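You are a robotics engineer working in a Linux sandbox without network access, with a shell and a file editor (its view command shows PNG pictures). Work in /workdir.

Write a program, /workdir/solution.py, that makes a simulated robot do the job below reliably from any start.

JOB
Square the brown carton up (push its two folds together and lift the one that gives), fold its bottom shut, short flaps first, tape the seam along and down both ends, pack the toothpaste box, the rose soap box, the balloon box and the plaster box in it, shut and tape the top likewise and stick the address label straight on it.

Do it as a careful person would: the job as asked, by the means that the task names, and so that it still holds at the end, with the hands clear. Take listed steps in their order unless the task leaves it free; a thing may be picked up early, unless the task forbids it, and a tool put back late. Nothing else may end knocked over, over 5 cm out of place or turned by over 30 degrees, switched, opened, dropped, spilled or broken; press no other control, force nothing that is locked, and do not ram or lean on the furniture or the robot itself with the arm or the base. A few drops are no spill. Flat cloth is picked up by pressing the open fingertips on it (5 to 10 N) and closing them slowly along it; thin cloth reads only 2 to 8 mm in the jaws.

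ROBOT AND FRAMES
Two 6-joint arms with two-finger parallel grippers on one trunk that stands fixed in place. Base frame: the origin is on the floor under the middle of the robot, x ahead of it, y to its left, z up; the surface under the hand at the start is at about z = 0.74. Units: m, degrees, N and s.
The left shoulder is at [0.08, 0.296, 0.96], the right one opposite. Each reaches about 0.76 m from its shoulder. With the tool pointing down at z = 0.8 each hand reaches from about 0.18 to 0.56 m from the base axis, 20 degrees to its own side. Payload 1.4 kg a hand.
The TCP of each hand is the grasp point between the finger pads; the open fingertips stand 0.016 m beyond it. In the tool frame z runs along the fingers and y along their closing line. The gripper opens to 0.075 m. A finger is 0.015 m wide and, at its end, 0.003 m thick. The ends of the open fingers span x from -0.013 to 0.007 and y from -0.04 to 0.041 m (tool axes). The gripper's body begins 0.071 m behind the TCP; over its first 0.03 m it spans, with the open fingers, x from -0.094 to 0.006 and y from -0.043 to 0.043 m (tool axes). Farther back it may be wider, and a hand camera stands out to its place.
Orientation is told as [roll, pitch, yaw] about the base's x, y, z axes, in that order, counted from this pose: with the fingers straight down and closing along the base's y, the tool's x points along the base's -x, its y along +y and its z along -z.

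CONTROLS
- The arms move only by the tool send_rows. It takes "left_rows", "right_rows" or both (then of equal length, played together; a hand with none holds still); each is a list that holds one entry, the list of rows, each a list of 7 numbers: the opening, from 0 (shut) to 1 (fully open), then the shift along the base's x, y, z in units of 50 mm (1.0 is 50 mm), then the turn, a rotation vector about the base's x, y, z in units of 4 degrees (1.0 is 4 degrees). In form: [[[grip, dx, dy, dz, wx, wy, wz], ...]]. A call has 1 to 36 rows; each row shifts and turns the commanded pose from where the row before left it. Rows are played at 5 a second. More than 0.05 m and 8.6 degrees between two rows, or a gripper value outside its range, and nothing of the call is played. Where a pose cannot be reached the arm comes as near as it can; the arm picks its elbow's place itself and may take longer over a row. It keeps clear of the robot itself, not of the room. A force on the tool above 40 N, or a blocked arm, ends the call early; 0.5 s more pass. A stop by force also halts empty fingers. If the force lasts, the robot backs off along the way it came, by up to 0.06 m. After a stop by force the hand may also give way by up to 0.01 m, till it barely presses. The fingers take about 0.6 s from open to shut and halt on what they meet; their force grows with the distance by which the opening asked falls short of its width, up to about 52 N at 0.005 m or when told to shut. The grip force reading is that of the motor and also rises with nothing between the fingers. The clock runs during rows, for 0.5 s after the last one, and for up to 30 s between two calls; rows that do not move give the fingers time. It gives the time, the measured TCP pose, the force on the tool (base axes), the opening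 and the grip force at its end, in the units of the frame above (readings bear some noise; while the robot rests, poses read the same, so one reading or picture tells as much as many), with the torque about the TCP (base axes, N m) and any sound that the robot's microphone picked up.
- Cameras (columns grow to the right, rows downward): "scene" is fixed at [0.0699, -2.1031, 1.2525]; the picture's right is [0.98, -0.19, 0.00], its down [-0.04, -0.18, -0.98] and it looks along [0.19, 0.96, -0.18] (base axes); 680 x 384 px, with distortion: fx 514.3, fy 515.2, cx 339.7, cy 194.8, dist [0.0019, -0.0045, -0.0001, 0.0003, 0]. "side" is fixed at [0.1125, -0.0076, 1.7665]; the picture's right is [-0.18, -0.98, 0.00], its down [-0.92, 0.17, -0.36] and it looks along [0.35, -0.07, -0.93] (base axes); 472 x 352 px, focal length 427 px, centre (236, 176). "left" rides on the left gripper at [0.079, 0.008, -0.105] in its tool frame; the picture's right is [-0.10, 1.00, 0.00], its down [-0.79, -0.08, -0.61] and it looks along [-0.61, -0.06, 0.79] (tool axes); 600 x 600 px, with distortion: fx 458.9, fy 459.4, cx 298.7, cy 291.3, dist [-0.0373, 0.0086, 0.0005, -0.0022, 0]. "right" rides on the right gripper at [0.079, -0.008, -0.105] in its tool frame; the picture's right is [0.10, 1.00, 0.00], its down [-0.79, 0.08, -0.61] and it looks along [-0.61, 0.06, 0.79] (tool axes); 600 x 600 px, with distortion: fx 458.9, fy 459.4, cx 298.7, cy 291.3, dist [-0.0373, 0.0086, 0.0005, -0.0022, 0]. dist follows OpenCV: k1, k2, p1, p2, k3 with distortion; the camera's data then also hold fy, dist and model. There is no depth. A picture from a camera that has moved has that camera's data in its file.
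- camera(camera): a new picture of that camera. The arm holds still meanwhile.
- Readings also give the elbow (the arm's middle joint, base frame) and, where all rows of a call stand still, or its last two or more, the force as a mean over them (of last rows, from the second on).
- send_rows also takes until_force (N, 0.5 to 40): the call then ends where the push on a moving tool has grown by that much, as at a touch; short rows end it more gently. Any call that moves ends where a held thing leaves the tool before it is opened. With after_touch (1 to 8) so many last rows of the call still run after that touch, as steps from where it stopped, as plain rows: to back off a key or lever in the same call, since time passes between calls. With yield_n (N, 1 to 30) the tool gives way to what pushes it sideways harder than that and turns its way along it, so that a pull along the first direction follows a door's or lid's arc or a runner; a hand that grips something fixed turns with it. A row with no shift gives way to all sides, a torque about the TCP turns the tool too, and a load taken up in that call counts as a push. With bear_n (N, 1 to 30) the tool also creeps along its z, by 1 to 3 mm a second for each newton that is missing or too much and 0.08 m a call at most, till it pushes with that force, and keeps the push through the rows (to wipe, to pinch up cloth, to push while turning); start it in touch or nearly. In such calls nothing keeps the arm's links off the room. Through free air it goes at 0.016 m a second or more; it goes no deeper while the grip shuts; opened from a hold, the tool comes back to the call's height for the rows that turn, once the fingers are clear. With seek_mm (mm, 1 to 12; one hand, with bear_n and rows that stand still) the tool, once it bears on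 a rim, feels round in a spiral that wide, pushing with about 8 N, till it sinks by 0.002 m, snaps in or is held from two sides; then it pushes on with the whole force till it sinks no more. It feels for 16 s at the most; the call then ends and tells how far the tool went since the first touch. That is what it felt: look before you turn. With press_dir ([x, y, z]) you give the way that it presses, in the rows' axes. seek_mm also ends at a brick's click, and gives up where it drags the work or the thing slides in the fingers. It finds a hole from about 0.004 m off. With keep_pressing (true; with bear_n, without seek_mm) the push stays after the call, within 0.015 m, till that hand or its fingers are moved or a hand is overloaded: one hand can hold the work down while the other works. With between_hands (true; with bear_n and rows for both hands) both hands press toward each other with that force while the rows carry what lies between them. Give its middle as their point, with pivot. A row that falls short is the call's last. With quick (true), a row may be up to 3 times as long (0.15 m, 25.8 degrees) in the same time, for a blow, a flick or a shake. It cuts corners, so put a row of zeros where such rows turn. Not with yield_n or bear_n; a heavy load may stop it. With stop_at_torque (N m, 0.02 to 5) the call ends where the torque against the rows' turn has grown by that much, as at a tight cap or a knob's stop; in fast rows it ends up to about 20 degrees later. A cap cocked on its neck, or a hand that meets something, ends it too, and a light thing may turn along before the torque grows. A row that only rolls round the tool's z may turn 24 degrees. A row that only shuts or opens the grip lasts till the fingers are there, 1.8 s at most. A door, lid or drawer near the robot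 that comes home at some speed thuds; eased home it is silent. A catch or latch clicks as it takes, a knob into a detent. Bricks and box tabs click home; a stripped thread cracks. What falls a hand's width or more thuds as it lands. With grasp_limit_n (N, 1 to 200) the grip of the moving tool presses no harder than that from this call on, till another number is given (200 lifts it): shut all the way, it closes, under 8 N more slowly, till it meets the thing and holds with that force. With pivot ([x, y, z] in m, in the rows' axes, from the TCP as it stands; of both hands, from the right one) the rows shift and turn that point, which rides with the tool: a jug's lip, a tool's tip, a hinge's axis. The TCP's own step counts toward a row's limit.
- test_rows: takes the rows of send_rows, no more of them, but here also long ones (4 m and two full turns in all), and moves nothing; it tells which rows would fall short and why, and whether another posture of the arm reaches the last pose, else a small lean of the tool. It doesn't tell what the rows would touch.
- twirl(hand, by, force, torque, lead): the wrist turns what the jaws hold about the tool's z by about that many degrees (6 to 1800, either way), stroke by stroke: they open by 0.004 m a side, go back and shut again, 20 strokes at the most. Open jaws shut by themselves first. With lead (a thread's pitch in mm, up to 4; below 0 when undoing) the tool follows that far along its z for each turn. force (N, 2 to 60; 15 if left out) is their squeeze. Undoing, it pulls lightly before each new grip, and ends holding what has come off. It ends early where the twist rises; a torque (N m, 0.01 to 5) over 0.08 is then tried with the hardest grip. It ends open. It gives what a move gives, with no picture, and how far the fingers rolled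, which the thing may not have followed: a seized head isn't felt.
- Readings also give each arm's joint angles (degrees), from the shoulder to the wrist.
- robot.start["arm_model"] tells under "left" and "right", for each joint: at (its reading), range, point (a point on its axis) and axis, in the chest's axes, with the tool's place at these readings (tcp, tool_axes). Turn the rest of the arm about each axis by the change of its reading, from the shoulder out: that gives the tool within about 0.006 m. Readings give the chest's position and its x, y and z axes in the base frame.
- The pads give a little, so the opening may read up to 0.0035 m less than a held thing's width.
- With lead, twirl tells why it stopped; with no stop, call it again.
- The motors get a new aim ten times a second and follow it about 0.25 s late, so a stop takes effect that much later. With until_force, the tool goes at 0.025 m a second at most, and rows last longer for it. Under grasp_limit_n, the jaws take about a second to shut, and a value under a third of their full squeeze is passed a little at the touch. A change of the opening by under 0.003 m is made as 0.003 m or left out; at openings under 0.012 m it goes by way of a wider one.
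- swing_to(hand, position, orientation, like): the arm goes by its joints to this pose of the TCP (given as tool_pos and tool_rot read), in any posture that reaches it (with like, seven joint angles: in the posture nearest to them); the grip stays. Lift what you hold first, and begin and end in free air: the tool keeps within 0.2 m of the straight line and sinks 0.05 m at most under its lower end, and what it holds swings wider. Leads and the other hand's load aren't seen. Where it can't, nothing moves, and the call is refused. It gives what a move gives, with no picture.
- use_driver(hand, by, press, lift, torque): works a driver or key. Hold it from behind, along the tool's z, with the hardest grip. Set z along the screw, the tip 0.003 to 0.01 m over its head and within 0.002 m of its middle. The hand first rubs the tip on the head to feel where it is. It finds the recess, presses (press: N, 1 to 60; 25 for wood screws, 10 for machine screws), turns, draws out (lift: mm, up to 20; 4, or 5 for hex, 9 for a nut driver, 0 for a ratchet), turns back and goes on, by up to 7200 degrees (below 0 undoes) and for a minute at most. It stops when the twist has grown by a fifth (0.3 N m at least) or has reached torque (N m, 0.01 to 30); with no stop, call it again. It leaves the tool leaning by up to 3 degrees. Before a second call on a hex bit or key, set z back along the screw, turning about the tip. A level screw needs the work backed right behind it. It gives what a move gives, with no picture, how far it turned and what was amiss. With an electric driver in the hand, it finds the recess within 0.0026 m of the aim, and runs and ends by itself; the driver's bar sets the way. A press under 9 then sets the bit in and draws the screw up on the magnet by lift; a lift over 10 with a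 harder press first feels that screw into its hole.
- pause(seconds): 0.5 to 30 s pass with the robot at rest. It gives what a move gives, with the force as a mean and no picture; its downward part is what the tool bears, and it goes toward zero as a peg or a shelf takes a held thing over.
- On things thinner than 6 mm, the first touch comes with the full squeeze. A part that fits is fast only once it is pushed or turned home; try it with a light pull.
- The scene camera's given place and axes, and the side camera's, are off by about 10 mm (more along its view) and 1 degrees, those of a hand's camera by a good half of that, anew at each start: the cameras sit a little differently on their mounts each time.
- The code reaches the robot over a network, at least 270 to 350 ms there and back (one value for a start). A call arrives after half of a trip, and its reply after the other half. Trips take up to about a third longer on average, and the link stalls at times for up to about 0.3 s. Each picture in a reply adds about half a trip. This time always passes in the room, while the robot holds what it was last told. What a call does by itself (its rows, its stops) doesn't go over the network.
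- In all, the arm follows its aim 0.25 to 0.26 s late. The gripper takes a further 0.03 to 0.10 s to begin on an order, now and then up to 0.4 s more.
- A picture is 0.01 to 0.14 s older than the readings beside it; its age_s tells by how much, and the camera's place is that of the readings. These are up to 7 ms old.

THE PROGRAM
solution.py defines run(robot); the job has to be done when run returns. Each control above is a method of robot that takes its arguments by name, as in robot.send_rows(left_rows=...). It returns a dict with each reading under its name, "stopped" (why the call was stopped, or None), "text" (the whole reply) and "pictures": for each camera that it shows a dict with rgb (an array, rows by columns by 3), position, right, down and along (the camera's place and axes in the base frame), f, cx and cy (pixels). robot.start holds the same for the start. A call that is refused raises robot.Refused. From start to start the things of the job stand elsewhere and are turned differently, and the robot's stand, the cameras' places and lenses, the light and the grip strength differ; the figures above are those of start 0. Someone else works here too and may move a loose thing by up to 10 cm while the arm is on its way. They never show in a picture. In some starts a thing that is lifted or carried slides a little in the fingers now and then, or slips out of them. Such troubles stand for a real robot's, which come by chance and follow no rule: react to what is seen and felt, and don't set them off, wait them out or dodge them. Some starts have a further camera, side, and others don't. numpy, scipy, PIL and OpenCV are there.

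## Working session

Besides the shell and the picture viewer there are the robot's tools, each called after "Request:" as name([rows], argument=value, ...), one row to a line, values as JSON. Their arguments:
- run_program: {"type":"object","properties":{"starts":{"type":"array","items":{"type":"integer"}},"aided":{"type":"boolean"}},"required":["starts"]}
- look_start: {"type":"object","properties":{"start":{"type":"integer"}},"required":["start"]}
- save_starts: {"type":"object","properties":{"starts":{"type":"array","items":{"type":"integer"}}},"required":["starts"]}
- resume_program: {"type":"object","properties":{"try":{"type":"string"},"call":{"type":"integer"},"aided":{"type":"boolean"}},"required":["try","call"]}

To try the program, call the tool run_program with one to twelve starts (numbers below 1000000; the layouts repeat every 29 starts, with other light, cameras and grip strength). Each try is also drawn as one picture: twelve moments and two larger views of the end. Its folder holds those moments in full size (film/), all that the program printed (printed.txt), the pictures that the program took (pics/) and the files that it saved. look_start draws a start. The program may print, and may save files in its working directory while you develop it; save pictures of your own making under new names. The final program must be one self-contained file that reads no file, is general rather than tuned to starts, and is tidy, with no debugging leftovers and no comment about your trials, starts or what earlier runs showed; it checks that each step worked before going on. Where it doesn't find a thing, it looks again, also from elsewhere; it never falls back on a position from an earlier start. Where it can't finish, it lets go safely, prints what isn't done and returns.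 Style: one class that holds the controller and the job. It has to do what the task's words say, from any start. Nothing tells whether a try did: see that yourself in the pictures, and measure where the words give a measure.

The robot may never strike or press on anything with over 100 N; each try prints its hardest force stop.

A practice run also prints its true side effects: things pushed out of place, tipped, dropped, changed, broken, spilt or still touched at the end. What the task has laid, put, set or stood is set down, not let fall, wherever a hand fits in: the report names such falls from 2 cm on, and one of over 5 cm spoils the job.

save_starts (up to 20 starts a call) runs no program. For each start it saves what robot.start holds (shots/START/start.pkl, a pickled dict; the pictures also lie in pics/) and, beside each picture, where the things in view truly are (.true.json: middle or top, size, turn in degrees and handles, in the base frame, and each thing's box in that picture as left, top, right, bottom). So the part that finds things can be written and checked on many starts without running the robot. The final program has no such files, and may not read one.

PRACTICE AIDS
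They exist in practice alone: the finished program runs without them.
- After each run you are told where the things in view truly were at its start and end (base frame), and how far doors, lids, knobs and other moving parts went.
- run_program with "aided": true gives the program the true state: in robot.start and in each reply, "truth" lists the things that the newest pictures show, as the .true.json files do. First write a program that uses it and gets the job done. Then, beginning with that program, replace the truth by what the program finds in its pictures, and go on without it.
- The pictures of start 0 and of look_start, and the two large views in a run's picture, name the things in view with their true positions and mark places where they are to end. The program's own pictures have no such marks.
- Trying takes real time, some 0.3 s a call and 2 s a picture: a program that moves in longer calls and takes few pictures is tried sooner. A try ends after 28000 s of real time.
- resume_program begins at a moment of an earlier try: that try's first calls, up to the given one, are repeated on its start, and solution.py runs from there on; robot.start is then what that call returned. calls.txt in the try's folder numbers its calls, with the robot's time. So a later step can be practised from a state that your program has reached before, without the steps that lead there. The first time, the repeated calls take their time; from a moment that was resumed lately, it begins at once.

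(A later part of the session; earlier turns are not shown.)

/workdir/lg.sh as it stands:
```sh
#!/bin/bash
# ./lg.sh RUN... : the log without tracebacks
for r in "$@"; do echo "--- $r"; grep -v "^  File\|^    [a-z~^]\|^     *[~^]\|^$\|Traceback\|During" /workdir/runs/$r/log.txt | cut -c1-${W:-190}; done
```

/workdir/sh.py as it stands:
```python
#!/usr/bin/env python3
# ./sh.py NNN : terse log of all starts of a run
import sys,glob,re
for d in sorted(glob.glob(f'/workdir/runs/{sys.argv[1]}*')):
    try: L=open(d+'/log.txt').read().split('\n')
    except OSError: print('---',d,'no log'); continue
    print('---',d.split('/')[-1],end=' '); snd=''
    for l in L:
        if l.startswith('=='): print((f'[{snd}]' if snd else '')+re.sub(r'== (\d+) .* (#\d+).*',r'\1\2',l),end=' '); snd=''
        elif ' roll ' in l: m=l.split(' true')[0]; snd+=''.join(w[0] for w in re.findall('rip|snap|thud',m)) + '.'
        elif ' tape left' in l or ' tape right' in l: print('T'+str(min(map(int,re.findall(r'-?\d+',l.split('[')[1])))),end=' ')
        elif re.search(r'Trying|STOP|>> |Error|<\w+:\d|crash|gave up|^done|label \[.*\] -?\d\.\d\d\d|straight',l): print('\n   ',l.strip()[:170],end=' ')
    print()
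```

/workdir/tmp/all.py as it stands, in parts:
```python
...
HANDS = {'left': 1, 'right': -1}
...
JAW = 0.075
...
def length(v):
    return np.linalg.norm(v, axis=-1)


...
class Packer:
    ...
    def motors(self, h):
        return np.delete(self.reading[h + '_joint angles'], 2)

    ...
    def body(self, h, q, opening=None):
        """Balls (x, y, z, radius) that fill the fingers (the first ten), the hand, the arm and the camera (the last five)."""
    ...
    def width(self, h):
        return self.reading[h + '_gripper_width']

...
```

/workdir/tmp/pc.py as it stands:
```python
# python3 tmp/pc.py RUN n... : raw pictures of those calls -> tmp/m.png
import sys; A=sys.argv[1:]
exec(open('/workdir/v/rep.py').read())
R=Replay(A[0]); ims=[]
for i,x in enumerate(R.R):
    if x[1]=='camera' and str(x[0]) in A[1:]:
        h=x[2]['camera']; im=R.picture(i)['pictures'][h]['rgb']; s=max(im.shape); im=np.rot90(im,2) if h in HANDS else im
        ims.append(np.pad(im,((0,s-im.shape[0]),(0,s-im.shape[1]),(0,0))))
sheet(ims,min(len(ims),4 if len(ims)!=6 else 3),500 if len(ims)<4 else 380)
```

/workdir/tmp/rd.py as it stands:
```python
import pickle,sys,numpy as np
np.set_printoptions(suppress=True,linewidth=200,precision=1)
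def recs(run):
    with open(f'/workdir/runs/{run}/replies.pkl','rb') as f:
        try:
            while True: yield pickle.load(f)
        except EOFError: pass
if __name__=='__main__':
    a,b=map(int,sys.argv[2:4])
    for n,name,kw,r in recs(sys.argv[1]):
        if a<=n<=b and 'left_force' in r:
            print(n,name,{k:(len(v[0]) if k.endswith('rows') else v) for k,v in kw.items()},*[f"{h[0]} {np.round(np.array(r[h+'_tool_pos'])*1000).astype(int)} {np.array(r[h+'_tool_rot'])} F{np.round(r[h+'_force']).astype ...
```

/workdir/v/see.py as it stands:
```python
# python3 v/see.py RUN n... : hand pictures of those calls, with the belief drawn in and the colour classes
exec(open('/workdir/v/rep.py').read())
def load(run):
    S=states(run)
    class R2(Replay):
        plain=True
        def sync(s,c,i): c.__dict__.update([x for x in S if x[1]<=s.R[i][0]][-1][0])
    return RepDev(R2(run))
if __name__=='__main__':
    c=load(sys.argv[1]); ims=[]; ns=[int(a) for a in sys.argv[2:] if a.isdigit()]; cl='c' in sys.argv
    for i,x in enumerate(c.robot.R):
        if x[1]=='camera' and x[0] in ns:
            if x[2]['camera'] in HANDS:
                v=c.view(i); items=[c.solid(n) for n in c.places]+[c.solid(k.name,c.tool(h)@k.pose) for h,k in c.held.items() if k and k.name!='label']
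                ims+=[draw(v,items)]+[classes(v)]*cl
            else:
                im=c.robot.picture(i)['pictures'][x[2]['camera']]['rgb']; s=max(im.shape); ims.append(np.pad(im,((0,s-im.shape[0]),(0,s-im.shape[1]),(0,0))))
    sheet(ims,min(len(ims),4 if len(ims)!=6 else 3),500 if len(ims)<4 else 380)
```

Request:
run_program(starts=[0,6,8,13,22,26], aided=true)

```text
start 0: the program ran to its end; ended at 539 s after 219 calls; force stops 0; side effects: sa gun is still touched; picture: runs/080_start0/film.png
truly, at the start (base frame, m): brown carton middle [0.502, 0.022, 0.742], turned -89.0 degrees; toothpaste box middle [0.342, 0.232, 0.756], turned -73.0 degrees; brown carton inside top [0.457, 0.021, 0.828], turned -89.0 degrees; rose soap box middle [0.446, 0.235, 0.755], turned -101.0 degrees; balloon box middle [0.357, 0.373, 0.758], turned -102.0 degrees; plaster box middle [0.464, -0.362, 0.753], turned -76.0 degrees; address label middle [0.596, 0.236, 0.815], turned -59.0 degrees; blue tape gun middle [0.468, -0.483, 0.769], turned -14.0 degrees; brown carton left bottom flap middle [0.411, 0.055, 0.749], turned to 0.0 degrees (shut 90.0, open 0.0); brown carton right bottom flap middle [0.416, -0.185, 0.745], turned to -0.0 degrees (shut 90.0, open 0.0); brown carton back bottom flap middle [0.412, -0.15, 0.752], turned to 0.0 degrees (shut 90.0, open 0.0); brown carton front bottom flap middle [0.408, 0.02, 0.742], turned to 0.0 degrees (shut 90.0, open 0.0); brown carton left wall middle [0.501, 0.057, 0.749], turned to 2.0 degrees (shut 90.0, open 0.0); label feeder middle [0.619, 0.249, 0.777], turned -59.0 degrees; brown carton back wall middle [0.505, -0.148, 0.752], turned to 178.0 degrees (shut 90.0, open 0.0); brown carton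 left top flap middle [0.591, 0.059, 0.749], turned to 0.0 degrees (shut 90.0, open 0.0)
truly, at the end (base frame, m): brown carton middle [0.371, -0.15, 0.876], turned -73.0 degrees; toothpaste box middle [0.479, 0.366, 0.756], turned 29.0 degrees; brown carton inside top [0.454, -0.125, 0.921], turned -73.0 degrees; rose soap box middle [0.456, 0.467, 0.755], turned 180.0 degrees; balloon box middle [0.357, 0.373, 0.758], turned -102.0 degrees; plaster box middle [0.464, -0.362, 0.753], turned -76.0 degrees; address label middle [0.596, 0.236, 0.815], turned -59.0 degrees; blue tape gun middle [0.363, 0.15, 0.977], turned -74.0 degrees; brown carton left bottom flap middle [0.432, -0.046, 0.923], turned to 90.0 degrees (shut 90.0, open 0.0); brown carton front bottom flap middle [0.412, -0.137, 0.927], turned to 90.3 degrees (shut 90.0, open 0.0); brown carton back bottom flap middle [0.494, -0.106, 0.927], turned to 90.2 degrees (shut 90.0, open 0.0); brown carton left wall middle [0.418, -0.005, 0.876], turned to 92.1 degrees (shut 90.0, open 0.0); brown carton right bottom flap middle [0.474, -0.197, 0.923], turned to 90.0 degrees (shut 90.0, open 0.0); brown carton back wall middle [0.535, -0.093, 0.876], turned to 87.9 degrees (shut 90.0, open 0.0); brown carton right wall middle [0.488, -0.238, 0.876], turned to 92.1 degrees (shut 90.0, open 0.0); brown carton left top flap middle [0.418, -0.005, 0.787], turned to -0.0 degrees (shut 90.0, open 0.0)
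truly, parts that move: brown carton left bottom flap turns from 90 (shut) to 0 (open) degrees: 0 at the start, 0 to 131.5 on the way, 90 at the end; brown carton right bottom flap turns from 90 (shut) to 0 (open) degrees: -0 at the start, -0.1 to 128.8 on the way, 90 at the end; brown carton back bottom flap turns from 90 (shut) to 0 (open) degrees: 0 at the start, -5.6 to 90.3 on the way, 90.2 at the end; brown carton front bottom flap turns from 90 (shut) to 0 (open) degrees: 0 at the start, 0 to 90.3 on the way, 90.3 at the end; brown carton left wall turns from 90 (shut) to 0 (open) degrees: 2 at the start, 2 to 135 on the way, 92.1 at the end; brown carton back wall turns from 90 (shut) to 0 (open) degrees: 178 at the start, 45 to 178 on the way, 87.9 at the end; brown carton left top flap turns from 90 (shut) to 0 (open) degrees: 0 at the start, 0 to 0 on the way, -0 at the end; brown carton front top flap turns from 90 (shut) to 0 (open) degrees: 0 at the start, 0 to 2.9 on the way, 1.6 at the end
gave up: tape the bottom

start 6: the program ran to its end; ended at 938 s after 375 calls; force stops 0; side effects: sa gun is still touched; picture: runs/080_start6/film.png
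truly, at the start (base frame, m): brown carton middle [0.45, 0.145, 0.742], turned -90.0 degrees; toothpaste box middle [0.296, 0.422, 0.756], turned 78.0 degrees; brown carton inside top [0.405, 0.145, 0.828], turned -90.0 degrees; rose soap box middle [0.41, 0.345, 0.755], turned -93.0 degrees; balloon box middle [0.415, 0.499, 0.758], turned -8.0 degrees; plaster box middle [0.335, -0.22, 0.753], turned -93.0 degrees; address label middle [0.535, 0.39, 0.815], turned -90.0 degrees; brown carton back bottom flap middle [0.356, -0.025, 0.752], turned to 0.0 degrees (shut 90.0, open 0.0); brown carton right bottom flap middle [0.36, -0.06, 0.745], turned to -0.0 degrees (shut 90.0, open 0.0); brown carton front bottom flap middle [0.356, 0.145, 0.742], turned to 0.0 degrees (shut 90.0, open 0.0); brown carton back wall middle [0.45, -0.025, 0.752], turned to 178.0 degrees (shut 90.0, open 0.0); brown carton left bottom flap middle [0.36, 0.18, 0.749], turned to 0.0 degrees (shut 90.0, open 0.0); brown carton right wall middle [0.45, -0.06, 0.745], turned to 2.0 degrees (shut 90.0, open 0.0); label feeder middle [0.561, 0.39, 0.777], turned -90.0 degrees; brown carton left wall middle [0.45, 0.18, 0.749], turned to 2.0 degrees (shut 90.0, open 0.0); brown carton back top flap middle [0.544, -0.025, 0.752], turned to 0.0 degrees (shut 90.0, open 0.0)
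truly, at the end (base frame, m): brown carton middle [0.384, -0.153, 0.876], turned -73.0 degrees; toothpaste box middle [0.296, 0.422, 0.756], turned 78.0 degrees; brown carton inside top [0.467, -0.127, 0.921], turned -73.0 degrees; rose soap box middle [0.41, 0.345, 0.755], turned -93.0 degrees; balloon box middle [0.415, 0.499, 0.758], turned -8.0 degrees; plaster box middle [0.565, -0.434, 0.753], turned 59.0 degrees; address label middle [0.535, 0.39, 0.815], turned -90.0 degrees; blue tape gun middle [0.374, 0.137, 0.976], turned -75.0 degrees; brown carton left bottom flap middle [0.444, -0.049, 0.923], turned to 90.0 degrees (shut 90.0, open 0.0); brown carton back bottom flap middle [0.507, -0.108, 0.927], turned to 90.3 degrees (shut 90.0, open 0.0); brown carton front bottom flap middle [0.425, -0.14, 0.927], turned to 90.3 degrees (shut 90.0, open 0.0); brown carton left wall middle [0.43, -0.008, 0.876], turned to 92.1 degrees (shut 90.0, open 0.0); brown carton right bottom flap middle [0.488, -0.2, 0.923], turned to 90.0 degrees (shut 90.0, open 0.0); brown carton back wall middle [0.548, -0.095, 0.876], turned to 87.9 degrees (shut 90.0, open 0.0); brown carton right wall middle [0.503, -0.241, 0.876], turned to 92.1 degrees (shut 90.0, open 0.0); brown carton left top flap middle [0.43, -0.008, 0.787], turned to -0.0 degrees (shut 90.0, open 0.0)
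truly, parts that move: brown carton back bottom flap turns from 90 (shut) to 0 (open) degrees: 0 at the start, -7.2 to 90.3 on the way, 90.3 at the end; brown carton right bottom flap turns from 90 (shut) to 0 (open) degrees: -0 at the start, -0.1 to 130.9 on the way, 90 at the end; brown carton front bottom flap turns from 90 (shut) to 0 (open) degrees: 0 at the start, 0 to 90.3 on the way, 90.3 at the end; brown carton back wall turns from 90 (shut) to 0 (open) degrees: 178 at the start, 45 to 178 on the way, 87.9 at the end; brown carton left bottom flap turns from 90 (shut) to 0 (open) degrees: 0 at the start, 0 to 129.1 on the way, 90 at the end; brown carton right wall turns from 90 (shut) to 0 (open) degrees: 2 at the start, 2 to 135 on the way, 92.1 at the end; brown carton left wall turns from 90 (shut) to 0 (open) degrees: 2 at the start, 2 to 135 on the way, 92.1 at the end; brown carton back top flap turns from 90 (shut) to 0 (open) degrees: 0 at the start, -4 to 0.8 on the way, 0.4 at the end
gave up: tape the bottom

start 8: the program ran to its end; ended at 584 s after 240 calls; force stops 1, the hardest at 40 N; side effects: sa gun is still touched; picture: runs/080_start8/film.png
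truly, at the start (base frame, m): brown carton middle [0.444, 0.017, 0.742], turned -82.0 degrees; toothpaste box middle [0.446, 0.279, 0.756], turned -99.0 degrees; brown carton inside top [0.4, 0.011, 0.828], turned -82.0 degrees; rose soap box middle [0.543, 0.25, 0.755], turned -103.0 degrees; balloon box middle [0.565, 0.457, 0.758], turned -58.0 degrees; plaster box middle [0.425, -0.32, 0.753], turned -87.0 degrees; address label middle [0.648, 0.271, 0.815], turned -83.0 degrees; brown carton left bottom flap middle [0.35, 0.039, 0.749], turned to 0.0 degrees (shut 90.0, open 0.0); brown carton left wall middle [0.439, 0.052, 0.749], turned to 2.0 degrees (shut 90.0, open 0.0); brown carton front bottom flap middle [0.351, 0.004, 0.742], turned to 0.0 degrees (shut 90.0, open 0.0); brown carton left top flap middle [0.528, 0.065, 0.749], turned to 0.0 degrees (shut 90.0, open 0.0); brown carton right bottom flap middle [0.384, -0.198, 0.745], turned to -0.0 degrees (shut 90.0, open 0.0); brown carton front top flap middle [0.537, 0.031, 0.742], turned to 0.0 degrees (shut 90.0, open 0.0); brown carton back bottom flap middle [0.375, -0.164, 0.752], turned to 0.0 degrees (shut 90.0, open 0.0); blue tape gun middle [0.55, -0.422, 0.769], turned 10.0 degrees; brown carton right wall middle [0.473, -0.186, 0.745], turned to 2.0 degrees (shut 90.0, open 0.0)
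truly, at the end (base frame, m): brown carton middle [0.384, -0.143, 0.876], turned -72.0 degrees; toothpaste box middle [0.452, 0.373, 0.756], turned 180.0 degrees; brown carton inside top [0.467, -0.116, 0.921], turned -72.0 degrees; rose soap box middle [0.543, 0.25, 0.755], turned -103.0 degrees; balloon box middle [0.565, 0.457, 0.758], turned -58.0 degrees; plaster box middle [0.423, -0.374, 0.753], turned -149.0 degrees; address label middle [0.648, 0.271, 0.815], turned -83.0 degrees; blue tape gun middle [0.366, 0.156, 0.973], turned -73.0 degrees; brown carton left bottom flap middle [0.443, -0.038, 0.923], turned to 90.0 degrees (shut 90.0, open 0.0); brown carton back bottom flap middle [0.506, -0.096, 0.927], turned to 90.2 degrees (shut 90.0, open 0.0); brown carton front bottom flap middle [0.425, -0.129, 0.927], turned to 90.3 degrees (shut 90.0, open 0.0); brown carton left wall middle [0.428, 0.003, 0.876], turned to 92.0 degrees (shut 90.0, open 0.0); brown carton right bottom flap middle [0.489, -0.188, 0.923], turned to 90.0 degrees (shut 90.0, open 0.0); brown carton back wall middle [0.547, -0.083, 0.876], turned to 88.0 degrees (shut 90.0, open 0.0); brown carton right wall middle [0.504, -0.229, 0.876], turned to 92.0 degrees (shut 90.0, open 0.0); brown carton left top flap middle [0.428, 0.003, 0.787], turned to 0.0 degrees (shut 90.0, open 0.0)
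truly, parts that move: brown carton left bottom flap turns from 90 (shut) to 0 (open) degrees: 0 at the start, 0 to 127.6 on the way, 90 at the end; brown carton left wall turns from 90 (shut) to 0 (open) degrees: 2 at the start, 2 to 135 on the way, 92 at the end; brown carton front bottom flap turns from 90 (shut) to 0 (open) degrees: 0 at the start, 0 to 90.3 on the way, 90.3 at the end; brown carton left top flap turns from 90 (shut) to 0 (open) degrees: 0 at the start, 0 to 0 on the way, 0 at the end; brown carton right bottom flap turns from 90 (shut) to 0 (open) degrees: -0 at the start, -0.2 to 131.1 on the way, 90 at the end; brown carton front top flap turns from 90 (shut) to 0 (open) degrees: 0 at the start, 0 to 3.3 on the way, 0.2 at the end; brown carton back bottom flap turns from 90 (shut) to 0 (open) degrees: 0 at the start, -7.1 to 90.3 on the way, 90.2 at the end; brown carton right wall turns from 90 (shut) to 0 (open) degrees: 2 at the start, 2 to 135 on the way, 92 at the end
gave up: tape the bottom

start 13: the program ran to its end; ended at 567 s after 219 calls; force stops 0; side effects: sa gun is still touched; picture: runs/080_start13/film.png
truly, at the start (base frame, m): brown carton middle [0.42, -0.024, 0.742], turned -73.0 degrees; toothpaste box middle [0.369, 0.267, 0.756], turned 5.0 degrees; brown carton inside top [0.378, -0.037, 0.828], turned -73.0 degrees; rose soap box middle [0.38, 0.18, 0.755], turned -104.0 degrees; balloon box middle [0.411, 0.372, 0.758], turned 79.0 degrees; plaster box middle [0.323, -0.38, 0.753], turned -73.0 degrees; address label middle [0.605, 0.196, 0.815], turned -119.0 degrees; brown carton left bottom flap middle [0.324, -0.017, 0.749], turned to 0.0 degrees (shut 90.0, open 0.0);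 brown carton front bottom flap middle [0.331, -0.052, 0.742], turned to 0.0 degrees (shut 90.0, open 0.0); brown carton left wall middle [0.41, 0.01, 0.749], turned to 2.0 degrees (shut 90.0, open 0.0); brown carton back bottom flap middle [0.381, -0.214, 0.752], turned to 0.0 degrees (shut 90.0, open 0.0); brown carton right bottom flap middle [0.395, -0.246, 0.745], turned to -0.0 degrees (shut 90.0, open 0.0); brown carton back wall middle [0.471, -0.186, 0.752], turned to 178.0 degrees (shut 90.0, open 0.0); brown carton left top flap middle [0.496, 0.036, 0.749], turned to 0.0 degrees (shut 90.0, open 0.0); brown carton front top flap middle [0.51, 0.004, 0.742], turned to 0.0 degrees (shut 90.0, open 0.0); brown carton right wall middle [0.481, -0.22, 0.745], turned to 2.0 degrees (shut 90.0, open 0.0)
truly, at the end (base frame, m): brown carton middle [0.379, -0.15, 0.876], turned -73.0 degrees; toothpaste box middle [0.369, 0.267, 0.756], turned 5.0 degrees; brown carton inside top [0.462, -0.125, 0.921], turned -73.0 degrees; rose soap box middle [0.501, 0.322, 0.755], turned 90.0 degrees; balloon box middle [0.411, 0.372, 0.758], turned 79.0 degrees; plaster box middle [0.399, -0.551, 0.753], turned 30.0 degrees; address label middle [0.605, 0.196, 0.815], turned -119.0 degrees; blue tape gun middle [0.37, 0.152, 0.974], turned -75.0 degrees; brown carton left bottom flap middle [0.44, -0.046, 0.923], turned to 90.0 degrees (shut 90.0, open 0.0); brown carton front bottom flap middle [0.42, -0.137, 0.927], turned to 90.3 degrees (shut 90.0, open 0.0); brown carton back bottom flap middle [0.502, -0.106, 0.927], turned to 90.2 degrees (shut 90.0, open 0.0); brown carton left wall middle [0.426, -0.005, 0.876], turned to 92.1 degrees (shut 90.0, open 0.0); brown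 carton right bottom flap middle [0.482, -0.198, 0.923], turned to 90.0 degrees (shut 90.0, open 0.0); brown carton back wall middle [0.543, -0.094, 0.876], turned to 87.9 degrees (shut 90.0, open 0.0); brown carton right wall middle [0.496, -0.239, 0.876], turned to 92.1 degrees (shut 90.0, open 0.0); brown carton left top flap middle [0.426, -0.005, 0.787], turned to -0.0 degrees (shut 90.0, open 0.0)
truly, parts that move: brown carton left bottom flap turns from 90 (shut) to 0 (open) degrees: 0 at the start, 0 to 129.4 on the way, 90 at the end; brown carton front bottom flap turns from 90 (shut) to 0 (open) degrees: 0 at the start, 0 to 90.3 on the way, 90.3 at the end; brown carton left wall turns from 90 (shut) to 0 (open) degrees: 2 at the start, 2 to 135 on the way, 92.1 at the end; brown carton back bottom flap turns from 90 (shut) to 0 (open) degrees: 0 at the start, -8.6 to 90.3 on the way, 90.2 at the end; brown carton right bottom flap turns from 90 (shut) to 0 (open) degrees: -0 at the start, -0.1 to 131.9 on the way, 90 at the end; brown carton back wall turns from 90 (shut) to 0 (open) degrees: 178 at the start, 45 to 178 on the way, 87.9 at the end; brown carton left top flap turns from 90 (shut) to 0 (open) degrees: 0 at the start, 0 to 0 on the way, -0 at the end; brown carton front top flap turns from 90 (shut) to 0 (open) degrees: 0 at the start, 0 to 2.8 on the way, 0.9 at the end
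gave up: tape the bottom

start 22: the program ran to its end; ended at 980 s after 448 calls; force stops 0; side effects: none; picture: runs/080_start22/film.png
truly, at the start (base frame, m): brown carton middle [0.5, -0.005, 0.742], turned -90.0 degrees; toothpaste box middle [0.582, 0.357, 0.756], turned 169.0 degrees; brown carton inside top [0.455, -0.005, 0.828], turned -90.0 degrees; rose soap box middle [0.357, 0.295, 0.755], turned 70.0 degrees; balloon box middle [0.464, 0.255, 0.758], turned 122.0 degrees; plaster box middle [0.385, -0.37, 0.753], turned -93.0 degrees; address label middle [0.585, 0.24, 0.815], turned -90.0 degrees; brown carton back bottom flap middle [0.406, -0.175, 0.752], turned to 0.0 degrees (shut 90.0, open 0.0); brown carton front bottom flap middle [0.406, -0.005, 0.742], turned to 0.0 degrees (shut 90.0, open 0.0); brown carton left bottom flap middle [0.41, 0.03, 0.749], turned to 0.0 degrees (shut 90.0, open 0.0); brown carton right bottom flap middle [0.41, -0.21, 0.745], turned to -0.0 degrees (shut 90.0, open 0.0); brown carton back wall middle [0.5, -0.175, 0.752], turned to 178.0 degrees (shut 90.0, open 0.0); brown carton left wall middle [0.5, 0.03, 0.749], turned to 2.0 degrees (shut 90.0, open 0.0); brown carton right wall middle [0.5, -0.21, 0.745], turned to 2.0 degrees (shut 90.0, open 0.0); brown carton back top flap middle [0.594, -0.175, 0.752], turned to 0.0 degrees (shut 90.0, open 0.0); brown carton front top flap middle [0.594, -0.005, 0.742], turned to 0.0 degrees (shut 90.0, open 0.0)
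truly, at the end (base frame, m): brown carton middle [0.386, -0.132, 0.876], turned -73.0 degrees; toothpaste box middle [0.582, 0.357, 0.756], turned 169.0 degrees; rose soap box middle [0.357, 0.295, 0.755], turned 70.0 degrees; balloon box middle [0.448, 0.356, 0.758], turned 121.0 degrees; plaster box middle [0.385, -0.37, 0.753], turned -93.0 degrees; address label middle [0.585, 0.24, 0.815], turned -90.0 degrees; brown carton right bottom flap middle [0.49, -0.181, 0.924], turned to 88.6 degrees (shut 90.0, open 0.0); brown carton right wall middle [0.504, -0.222, 0.876], turned to 91.4 degrees (shut 90.0, open 0.0); blue tape gun middle [0.373, -0.551, 0.769], turned 38.0 degrees; brown carton front bottom flap middle [0.419, -0.122, 0.954], turned to 52.2 degrees (shut 90.0, open 0.0); brown carton right top flap middle [0.504, -0.222, 0.787], turned to -0.0 degrees (shut 90.0, open 0.0); brown carton back bottom flap middle [0.52, -0.087, 0.956], turned to 48.6 degrees (shut 90.0, open 0.0); brown carton front top flap middle [0.387, -0.132, 0.783], turned to 0.9 degrees (shut 90.0, open 0.0); brown carton left bottom flap middle [0.447, -0.029, 0.924], turned to 88.5 degrees (shut 90.0, open 0.0); brown carton back wall middle [0.551, -0.078, 0.876], turned to 88.6 degrees (shut 90.0, open 0.0)
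truly, parts that move: brown carton back bottom flap turns from 90 (shut) to 0 (open) degrees: 0 at the start, -6.4 to 88.3 on the way, 48.6 at the end; brown carton front bottom flap turns from 90 (shut) to 0 (open) degrees: 0 at the start, 0 to 90.3 on the way, 52.2 at the end; brown carton left bottom flap turns from 90 (shut) to 0 (open) degrees: 0 at the start, 0 to 130.7 on the way, 88.5 at the end; brown carton right bottom flap turns from 90 (shut) to 0 (open) degrees: -0 at the start, -0.1 to 129.4 on the way, 88.6 at the end; brown carton back wall turns from 90 (shut) to 0 (open) degrees: 178 at the start, 45 to 178 on the way, 88.6 at the end; brown carton left wall turns from 90 (shut) to 0 (open) degrees: 2 at the start, 2 to 135 on the way, 91.4 at the end; brown carton right wall turns from 90 (shut) to 0 (open) degrees: 2 at the start, 2 to 135 on the way, 91.4 at the end; brown carton back top flap turns from 90 (shut) to 0 (open) degrees: 0 at the start, -2.8 to 0.8 on the way, -1 at the end
gave up: tape the bottom

start 26: the program ran to its end; ended at 721 s after 273 calls; force stops 0; side effects: none; picture: runs/080_start26/film.png
truly, at the start (base frame, m): brown carton middle [0.52, -0.018, 0.742], turned -97.0 degrees; toothpaste box middle [0.38, 0.24, 0.756], turned -87.0 degrees; brown carton inside top [0.476, -0.012, 0.828], turned -97.0 degrees; rose soap box middle [0.459, 0.203, 0.755], turned 80.0 degrees; balloon box middle [0.52, 0.356, 0.758], turned 16.0 degrees; plaster box middle [0.385, -0.37, 0.753], turned -93.0 degrees; address label middle [0.585, 0.24, 0.815], turned -90.0 degrees; brown carton back bottom flap middle [0.406, -0.175, 0.752], turned to 0.0 degrees (shut 90.0, open 0.0); brown carton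 front bottom flap middle [0.427, -0.006, 0.742], turned to 0.0 degrees (shut 90.0, open 0.0); brown carton left bottom flap middle [0.435, 0.028, 0.749], turned to 0.0 degrees (shut 90.0, open 0.0); brown carton right bottom flap middle [0.406, -0.21, 0.745], turned to -0.0 degrees (shut 90.0, open 0.0); brown carton back wall middle [0.499, -0.186, 0.752], turned to 178.0 degrees (shut 90.0, open 0.0); brown carton left wall middle [0.524, 0.017, 0.749], turned to 2.0 degrees (shut 90.0, open 0.0); brown carton right wall middle [0.495, -0.221, 0.745], turned to 2.0 degrees (shut 90.0, open 0.0); brown carton back top flap middle [0.592, -0.198, 0.752], turned to 0.0 degrees (shut 90.0, open 0.0); brown carton front top flap middle [0.613, -0.029, 0.742], turned to 0.0 degrees (shut 90.0, open 0.0)
truly, at the end (base frame, m): brown carton middle [0.397, -0.05, 0.876], turned -84.0 degrees; toothpaste box middle [0.352, 0.323, 0.756], turned 90.0 degrees; brown carton inside top [0.483, -0.041, 0.921], turned -84.0 degrees; rose soap box middle [0.428, 0.422, 0.755], turned -61.0 degrees; balloon box middle [0.52, 0.356, 0.758], turned 16.0 degrees; plaster box middle [0.385, -0.37, 0.753], turned -93.0 degrees; address label middle [0.585, 0.24, 0.815], turned -90.0 degrees; blue tape gun middle [0.485, -0.589, 0.767], turned 127.0 degrees; brown carton right wall middle [0.496, -0.162, 0.876], turned to 90.0 degrees (shut 90.0, open 0.0); brown carton right bottom flap middle [0.491, -0.119, 0.925], turned to 87.6 degrees (shut 90.0, open 0.0); brown carton front bottom flap middle [0.431, -0.046, 0.953], turned to 52.7 degrees (shut 90.0, open 0.0); brown carton left wall middle [0.47, 0.081, 0.876], turned to 90.0 degrees (shut 90.0, open 0.0); brown carton right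 top flap middle [0.496, -0.162, 0.787], turned to 0.0 degrees (shut 90.0, open 0.0); brown carton left bottom flap middle [0.475, 0.038, 0.925], turned to 87.4 degrees (shut 90.0, open 0.0); label feeder middle [0.611, 0.24, 0.777], turned -90.0 degrees
truly, parts that move: brown carton back bottom flap turns from 90 (shut) to 0 (open) degrees: 0 at the start, -7.4 to 90.3 on the way, 48 at the end; brown carton front bottom flap turns from 90 (shut) to 0 (open) degrees: 0 at the start, 0 to 90.3 on the way, 52.7 at the end; brown carton left bottom flap turns from 90 (shut) to 0 (open) degrees: 0 at the start, 0 to 130 on the way, 87.4 at the end; brown carton right bottom flap turns from 90 (shut) to 0 (open) degrees: -0 at the start, -0.1 to 129.7 on the way, 87.6 at the end; brown carton back wall turns from 90 (shut) to 0 (open) degrees: 178 at the start, 45 to 178 on the way, 89.3 at the end; brown carton left wall turns from 90 (shut) to 0 (open) degrees: 2 at the start, 2 to 135 on the way, 90 at the end; brown carton right wall turns from 90 (shut) to 0 (open) degrees: 2 at the start, 2 to 135 on the way, 90 at the end; brown carton back top flap turns from 90 (shut) to 0 (open) degrees: 0 at the start, -4.4 to 0.6 on the way, -0.6 at the end
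gave up: tape the bottom
```

```bash
cd /workdir; ./sh.py 08
```

```text
--- 080_start0 0#0 1#28 2#66 3#108 4#122 5#154 
    >> #203 left hand out of reach, approached as far as the arm can: row 14 (row 14: the arm would meet the other arm; short by 0.021 m and 7.0 degrees) 
    Trying to tape the bottom: an arm cannot get there. 
    play:526<play:1643<travel:615<lay_strip:1387<tape_seam:1420 #203 
    >> #207 left hand out of reach, approached as far as the arm can: row 1 (row 1: the arm would meet the other arm; short by 0.005 m and 0.0 degrees) 
    Trying to tape the bottom: an arm cannot get there. 
    Trying to tape the bottom: no free way for the right hand. 
    travel:609<look:789<find:798<see_carton:1076<see_carton:1681 #207 
    >> #211 left hand out of reach, approached as far as the arm can: row 1 (row 1: the arm would meet the other arm; short by 0.013 m and 0.0 degrees) 
    Trying to tape the bottom: an arm cannot get there. 
    Trying to tape the bottom: no free way for the right hand. 
    travel:609<look:789<find:798<see_carton:1076<see_carton:1681 #211 
    >> #215 left hand out of reach, approached as far as the arm can: row 1 (row 1: the arm would meet the other arm; short by 0.007 m and 0.0 degrees) 
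    Trying to tape the bottom: an arm cannot get there. 
    Trying to tape the bottom: no free way for the right hand. 
    travel:609<look:789<find:798<see_carton:1076<see_carton:1681 #215 
    >> #219 left hand out of reach, approached as far as the arm can: row 1 (row 1: the arm would meet the other arm; short by 0.013 m and 0.0 degrees) 
    Trying to tape the bottom: an arm cannot get there. 
    gave up: tape the bottom 
--- 080_start13 0#0 1#28 2#67 3#109 4#122 5#154 
    >> #203 left hand out of reach, approached as far as the arm can: row 13 (row 13: the arm would meet the other arm; short by 0.018 m and 6.0 degrees) 
    Trying to tape the bottom: an arm cannot get there. 
    play:526<play:1643<travel:615<lay_strip:1387<tape_seam:1420 #203 
    >> #207 left hand out of reach, approached as far as the arm can: row 2 (row 2: the arm would meet the other arm; short by 0.012 m and 0.0 degrees) 
    Trying to tape the bottom: an arm cannot get there. 
    Trying to tape the bottom: no free way for the right hand. 
    travel:609<look:789<find:798<see_carton:1076<see_carton:1681 #207 
    >> #211 left hand out of reach, approached as far as the arm can: row 1 (row 1: the arm would meet the other arm; short by 0.013 m and 0.0 degrees) 
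    Trying to tape the bottom: an arm cannot get there. 
    Trying to tape the bottom: no free way for the right hand. 
    travel:609<look:789<find:798<see_carton:1076<see_carton:1681 #211 
    >> #215 left hand out of reach, approached as far as the arm can: row 1 (row 1: the arm would meet the other arm; short by 0.013 m and 0.0 degrees) 
    Trying to tape the bottom: an arm cannot get there. 
    Trying to tape the bottom: no free way for the right hand. 
    travel:609<look:789<find:798<see_carton:1076<see_carton:1681 #215 
    >> #219 left hand out of reach, approached as far as the arm can: row 1 (row 1: the arm would meet the other arm; short by 0.013 m and 0.0 degrees) 
    Trying to tape the bottom: an arm cannot get there. 
    gave up: tape the bottom 
--- 080_start22 0#0 1#32 
    Trying to make room: the balloon box cannot be gripped. 
    take:925<take_box:964<stow:1071<make_room:1049<guarded:1691 #77 
    Trying to make room: the balloon box cannot be gripped. 
    take:925<take_box:964<stow:1071<make_room:1049<guarded:1691 #129 
    Trying to make room: the balloon box cannot be gripped. 
    take:925<take_box:964<stow:1071<make_room:1049<guarded:1691 #182 2#249 3#291 4#304 5#336 
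    Trying to tape the bottom: the carton has been moved. 
    sight_gun:1339<tape_seam:1419<guarded:1691<<lambda>:1699 #352 
    Trying to tape the bottom: the carton has been moved. 
    sight_gun:1339<tape_seam:1419<guarded:1691<<lambda>:1699 #380 
    Trying to tape the bottom: the carton has been moved. 
    sight_gun:1339<tape_seam:1419<guarded:1691<<lambda>:1699 #408 
    Trying to tape the bottom: the carton has been moved. 
    sight_gun:1339<tape_seam:1419<guarded:1691<<lambda>:1699 #436 
    gave up: tape the bottom 
--- 080_start26 0#0 1#28 2#70 3#123 4#136 5#168 
    Trying to tape the bottom: the tape gun has slipped out. 
    check_hold:932<roll:1361<lay_strip:1373<tape_seam:1420<guarded:1691 #187 
    STOP #190 stopped in row 1 (right hand): the held thing left the tool; the commanded pose is now the measured one 
    Trying to tape the bottom: stopped in row 1 (right hand): the held thing left the tool; the commanded pose is now the measured one. 
    Trying to tape the bottom: the carton is not to be seen. 
    find:805<see_carton:1076<see_carton:1681<tape_seam:1411<guarded:1691 #204 T-142 
    Trying to tape the bottom: the tape gun is not to be seen. 
    find:805<take_gun:979<tape_seam:1416<guarded:1691<<lambda>:1699 #239 T-206 
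    Trying to tape the bottom: the tape gun is not to be seen. 
    find:805<take_gun:979<tape_seam:1416<guarded:1691<<lambda>:1699 #265 
    gave up: tape the bottom 
--- 080_start6 0#0 
    Trying to find the things: the toothpaste box is not to be seen. 
    find:805<survey:899<guarded:1691<<lambda>:1699 #40 
    Trying to find the things: the toothpaste box is not to be seen. 
    find:805<survey:899<guarded:1691<<lambda>:1699 #94 
    Trying to find the things: the toothpaste box is not to be seen. 
    find:805<survey:899<guarded:1691<<lambda>:1699 #146 1#192 
    STOP #201 stopped in row 10 (right hand): the held thing left the tool; the commanded pose is now the measured one 
    Trying to make room: stopped in row 10 (right hand): the held thing left the tool; the commanded pose is now the measured one. 
    play:526<play:1643<travel:615<bring:628<put:938 #201 2#222 3#264 4#277 5#309 
    >> #359 left hand out of reach, approached as far as the arm can: row 14 (row 14: the arm would meet the other arm; short by 0.011 m and 4.0 degrees) 
    Trying to tape the bottom: an arm cannot get there. 
    play:526<play:1643<travel:615<lay_strip:1387<tape_seam:1420 #359 
    >> #363 left hand out of reach, approached as far as the arm can: row 1 (row 1: the arm would meet the other arm; short by 0.012 m and 0.0 degrees) 
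    Trying to tape the bottom: an arm cannot get there. 
    Trying to tape the bottom: no free way for the right hand. 
    travel:609<look:789<find:798<see_carton:1076<see_carton:1681 #363 
    >> #367 left hand out of reach, approached as far as the arm can: row 1 (row 1: the arm would meet the other arm; short by 0.013 m and 0.0 degrees) 
    Trying to tape the bottom: an arm cannot get there. 
    Trying to tape the bottom: no free way for the right hand. 
    travel:609<look:789<find:798<see_carton:1076<see_carton:1681 #367 
    >> #371 left hand out of reach, approached as far as the arm can: row 2 (row 2: the arm would meet the other arm; short by 0.011 m and 0.0 degrees) 
    Trying to tape the bottom: an arm cannot get there. 
    Trying to tape the bottom: no free way for the right hand. 
    travel:609<look:789<find:798<see_carton:1076<see_carton:1681 #371 
    >> #375 left hand out of reach, approached as far as the arm can: row 1 (row 1: the arm would meet the other arm; short by 0.014 m and 0.0 degrees) 
    Trying to tape the bottom: an arm cannot get there. 
    gave up: tape the bottom 
--- 080_start8 0#0 1#28 2#67 
    STOP #93 stopped in row 6 (left hand): the force on the tool passed its limit at 40 N (the readings are from after the stop); the 
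    Trying to square the carton up: stopped in row 6 (left hand): the force on the tool passed its limit at 40 N (the readings are from after the stop); the commanded pose is 
    play:526<play:1643<move:546<open_tube:1141<square_up:1170 #93 3#129 4#143 5#175 
    >> #224 left hand out of reach, approached as far as the arm can: row 28 (row 28: the arm would meet the other arm; short by 0.033 m and 3.0 degrees) 
    Trying to tape the bottom: an arm cannot get there. 
    play:526<play:1643<travel:615<lay_strip:1387<tape_seam:1420 #224 
    >> #228 left hand out of reach, approached as far as the arm can: row 1 (row 1: the arm would meet the other arm; short by 0.013 m and 0.0 degrees) 
    Trying to tape the bottom: an arm cannot get there. 
    Trying to tape the bottom: no free way for the right hand. 
    travel:609<look:789<find:798<see_carton:1076<see_carton:1681 #228 
    >> #232 left hand out of reach, approached as far as the arm can: row 1 (row 1: the arm would meet the other arm; short by 0.013 m and 0.0 degrees) 
    Trying to tape the bottom: an arm cannot get there. 
    Trying to tape the bottom: no free way for the right hand. 
    travel:609<look:789<find:798<see_carton:1076<see_carton:1681 #232 
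    >> #236 left hand out of reach, approached as far as the arm can: row 1 (row 1: the arm would meet the other arm; short by 0.013 m and 0.0 degrees) 
    Trying to tape the bottom: an arm cannot get there. 
    Trying to tape the bottom: no free way for the right hand. 
    travel:609<look:789<find:798<see_carton:1076<see_carton:1681 #236 
    >> #240 left hand out of reach, approached as far as the arm can: row 1 (row 1: the arm would meet the other arm; short by 0.013 m and 0.0 degrees) 
    Trying to tape the bottom: an arm cannot get there. 
    gave up: tape the bottom 
```

```bash
cd /workdir
cat > tmp/g2.py <<'E'
import sys; sys.argv=['x']
exec(open('/workdir/v/see.py').read().split("if __name__")[0])
def near(A,B):
    d=length(A[:,None,:3]-B[:,:3])-A[:,3:]-B[:,3]; o=np.dstack(np.unravel_index(np.argsort(d.ravel())[:3],d.shape))[0]; return [(int(i),int(j),round(d[i,j]*1000)) for i,j in o]
for run in ('078_start3','080_start0','080_start13','080_start6','080_start8'):
    c=load(run); k=0
    for n,name,kw,r in c.robot.R:
        if 'meet the other' in r['text'] and k<2:
            k+=1; c.reading=r; rows=re.findall(r'approached as far as the arm can: ([^(]*)',r['text'])
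            print(run,n,rows,len(kw['left_rows'][0]),np.round(c.motors('left')),np.round(c.motors('right')),near(*[c.body(h,c.motors(h),c.width(h)/JAW) for h in HANDS]))
E
python3 tmp/g2.py; ./lg.sh 080_start26 | sed -n '/== 5/,/STOP/p' | cut -c1-120; python3 tmp/rd.py 080_start26 176 190 | cut -d' ' -f1,3- | sed 's/l \[.*r \[/r [/'
```

```text
078_start3 455 ['row 22 '] 23 [ 60.  -1.  92.  68. 123. -89.] [ 75.  63.  82. -52. 146. -80.] [(9, 26, 42), (10, 26, 43), (10, 25, 44)]
080_start0 203 ['row 14 '] 15 [46. 32. 57. 53. 97.  9.] [ 76.  55.  83. -48. 152. -86.] [(31, 22, 5), (32, 22, 6), (30, 21, 29)]
080_start0 207 ['row 1 '] 5 [46. 32. 55. 55. 97.  9.] [ 76.  55.  83. -48. 152. -86.] [(31, 22, 5), (32, 22, 6), (30, 21, 29)]
080_start13 203 ['row 13 '] 15 [ 47.  33.  52.  57. 102.   0.] [ 76.  56.  80. -48. 152. -87.] [(32, 22, 5), (31, 22, 6), (30, 21, 29)]
080_start13 207 ['row 2 '] 5 [ 47.  33.  50.  60. 102.   0.] [ 76.  56.  80. -48. 152. -87.] [(32, 22, 5), (31, 22, 6), (30, 21, 29)]
080_start6 359 ['row 14 '] 16 [ 46.  35.  50.  56. 100.   5.] [ 75.  52.  87. -49. 150. -87.] [(32, 22, 3), (31, 22, 14), (33, 22, 23)]
080_start6 363 ['row 1 '] 5 [ 46.  35.  50.  56. 100.   5.] [ 75.  52.  87. -49. 150. -87.] [(32, 22, 2), (31, 22, 14), (33, 22, 22)]
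080_start8 224 ['row 28 '] 29 [ 44.  35.  50.  58. 100.   9.] [ 76.  56.  84. -50. 148. -89.] [(32, 22, 6), (31, 22, 7), (33, 22, 34)]
080_start8 228 ['row 1 '] 5 [ 44.  36.  50.  58. 100.   8.] [ 76.  56.  84. -50. 148. -89.] [(32, 22, 5), (31, 22, 6), (33, 22, 33)]
== 5 tape the bottom #168 t415
   #172 carton [ 462 -116] 18 err [2 5]-1.6 sd 0.3 0.1 n 468 ev 1.00
     form -3 [49 84 53 85] bbf:49 btf:-1 fbf:52 ftf:1 lbf:89 ltf:0 rbf:89
   #174 tape gun [ 366 -578] 40 err [5 2]0.1 sd 0.4 0.3 n 116 ev 0.85
   #177 tape gun [ 363 -581] 40 err [ 2 -1]-0.4 sd 0.3 0.3 n 17 ev 1.00
   #177 confirm tape gun 0.99 17 [-3 -3] -0.5
   #184 carton [ 462 -120] 18 err [3 2]0.4 sd 0.8 0.5 n 87 ev 1.00
   #184 confirm carton 1.00 87 [ 1 -4] -0.0
   #184 carton [ 462 -120] 18 err [3 2]0.4 sd 0.8 0.5 n 87 ev 1.00
   #184 gauge [-8 -1  0] [-0.2 -1.8 -0.9] sd [0.8 2.2 0.9] [1.1 0.6 1.2] 69
Trying to tape the bottom: the tape gun has slipped out.
     check_hold:932<roll:1361<lay_strip:1373<tape_seam:1420<guarded:1691 #187
   STOP #190 stopped in row 1 (right hand): the held thing left the tool; the commanded pose is now the measured one
176 {'right_rows': 9} r [ 335 -621  825] [  -1.6   -1.1 -140.4] F[-1  1  0] w49 
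178 {'right_rows': 1} r [ 335 -623  804] [  -1.4   -1.1 -140.4] F[0 0 1] w49 
179 {'right_rows': 10, 'until_force': 10} r [ 335 -623  763] [  -1.5   -1.1 -140.5] F[-1  1  0] w49 
180 {'right_rows': 2, 'grasp_limit_n': 200} r [ 336 -622  763] [  -1.2   -1.2 -140.4] F[ 0 -2  3] w22 
181 {'right_rows': 4} r [ 336 -622  822] [  -1.3   -0.7 -140.5] F[ 0  0 -4] w22 
182 {'right_rows': 32} r [ 543 -339 1163] [ 88.4 -86.3 -71.7] F[ 1  0 -4] w22 
183 {'left_rows': 19} r [ 543 -339 1163] [ 88.3 -86.3 -71.6] F[ 0  0 -3] w22 
185 {'left_rows': 2} r [ 543 -339 1163] [ 88.3 -86.3 -71.5] F[ 0 -1 -4] w22 
186 {'left_rows': 14} r [ 543 -339 1163] [ 88.3 -86.3 -71.5] F[ 1  0 -3] w22 
187 {'right_rows': 6} r [ 536 -312 1079] [111.2 -86.8 -94.4] F[0 0 1] w12 
190 {'left_rows': 2} r [ 536 -312 1081] [ 119.2  -86.8 -102.3] F[0 0 0] w0 stopped in row 1 (right hand):
```

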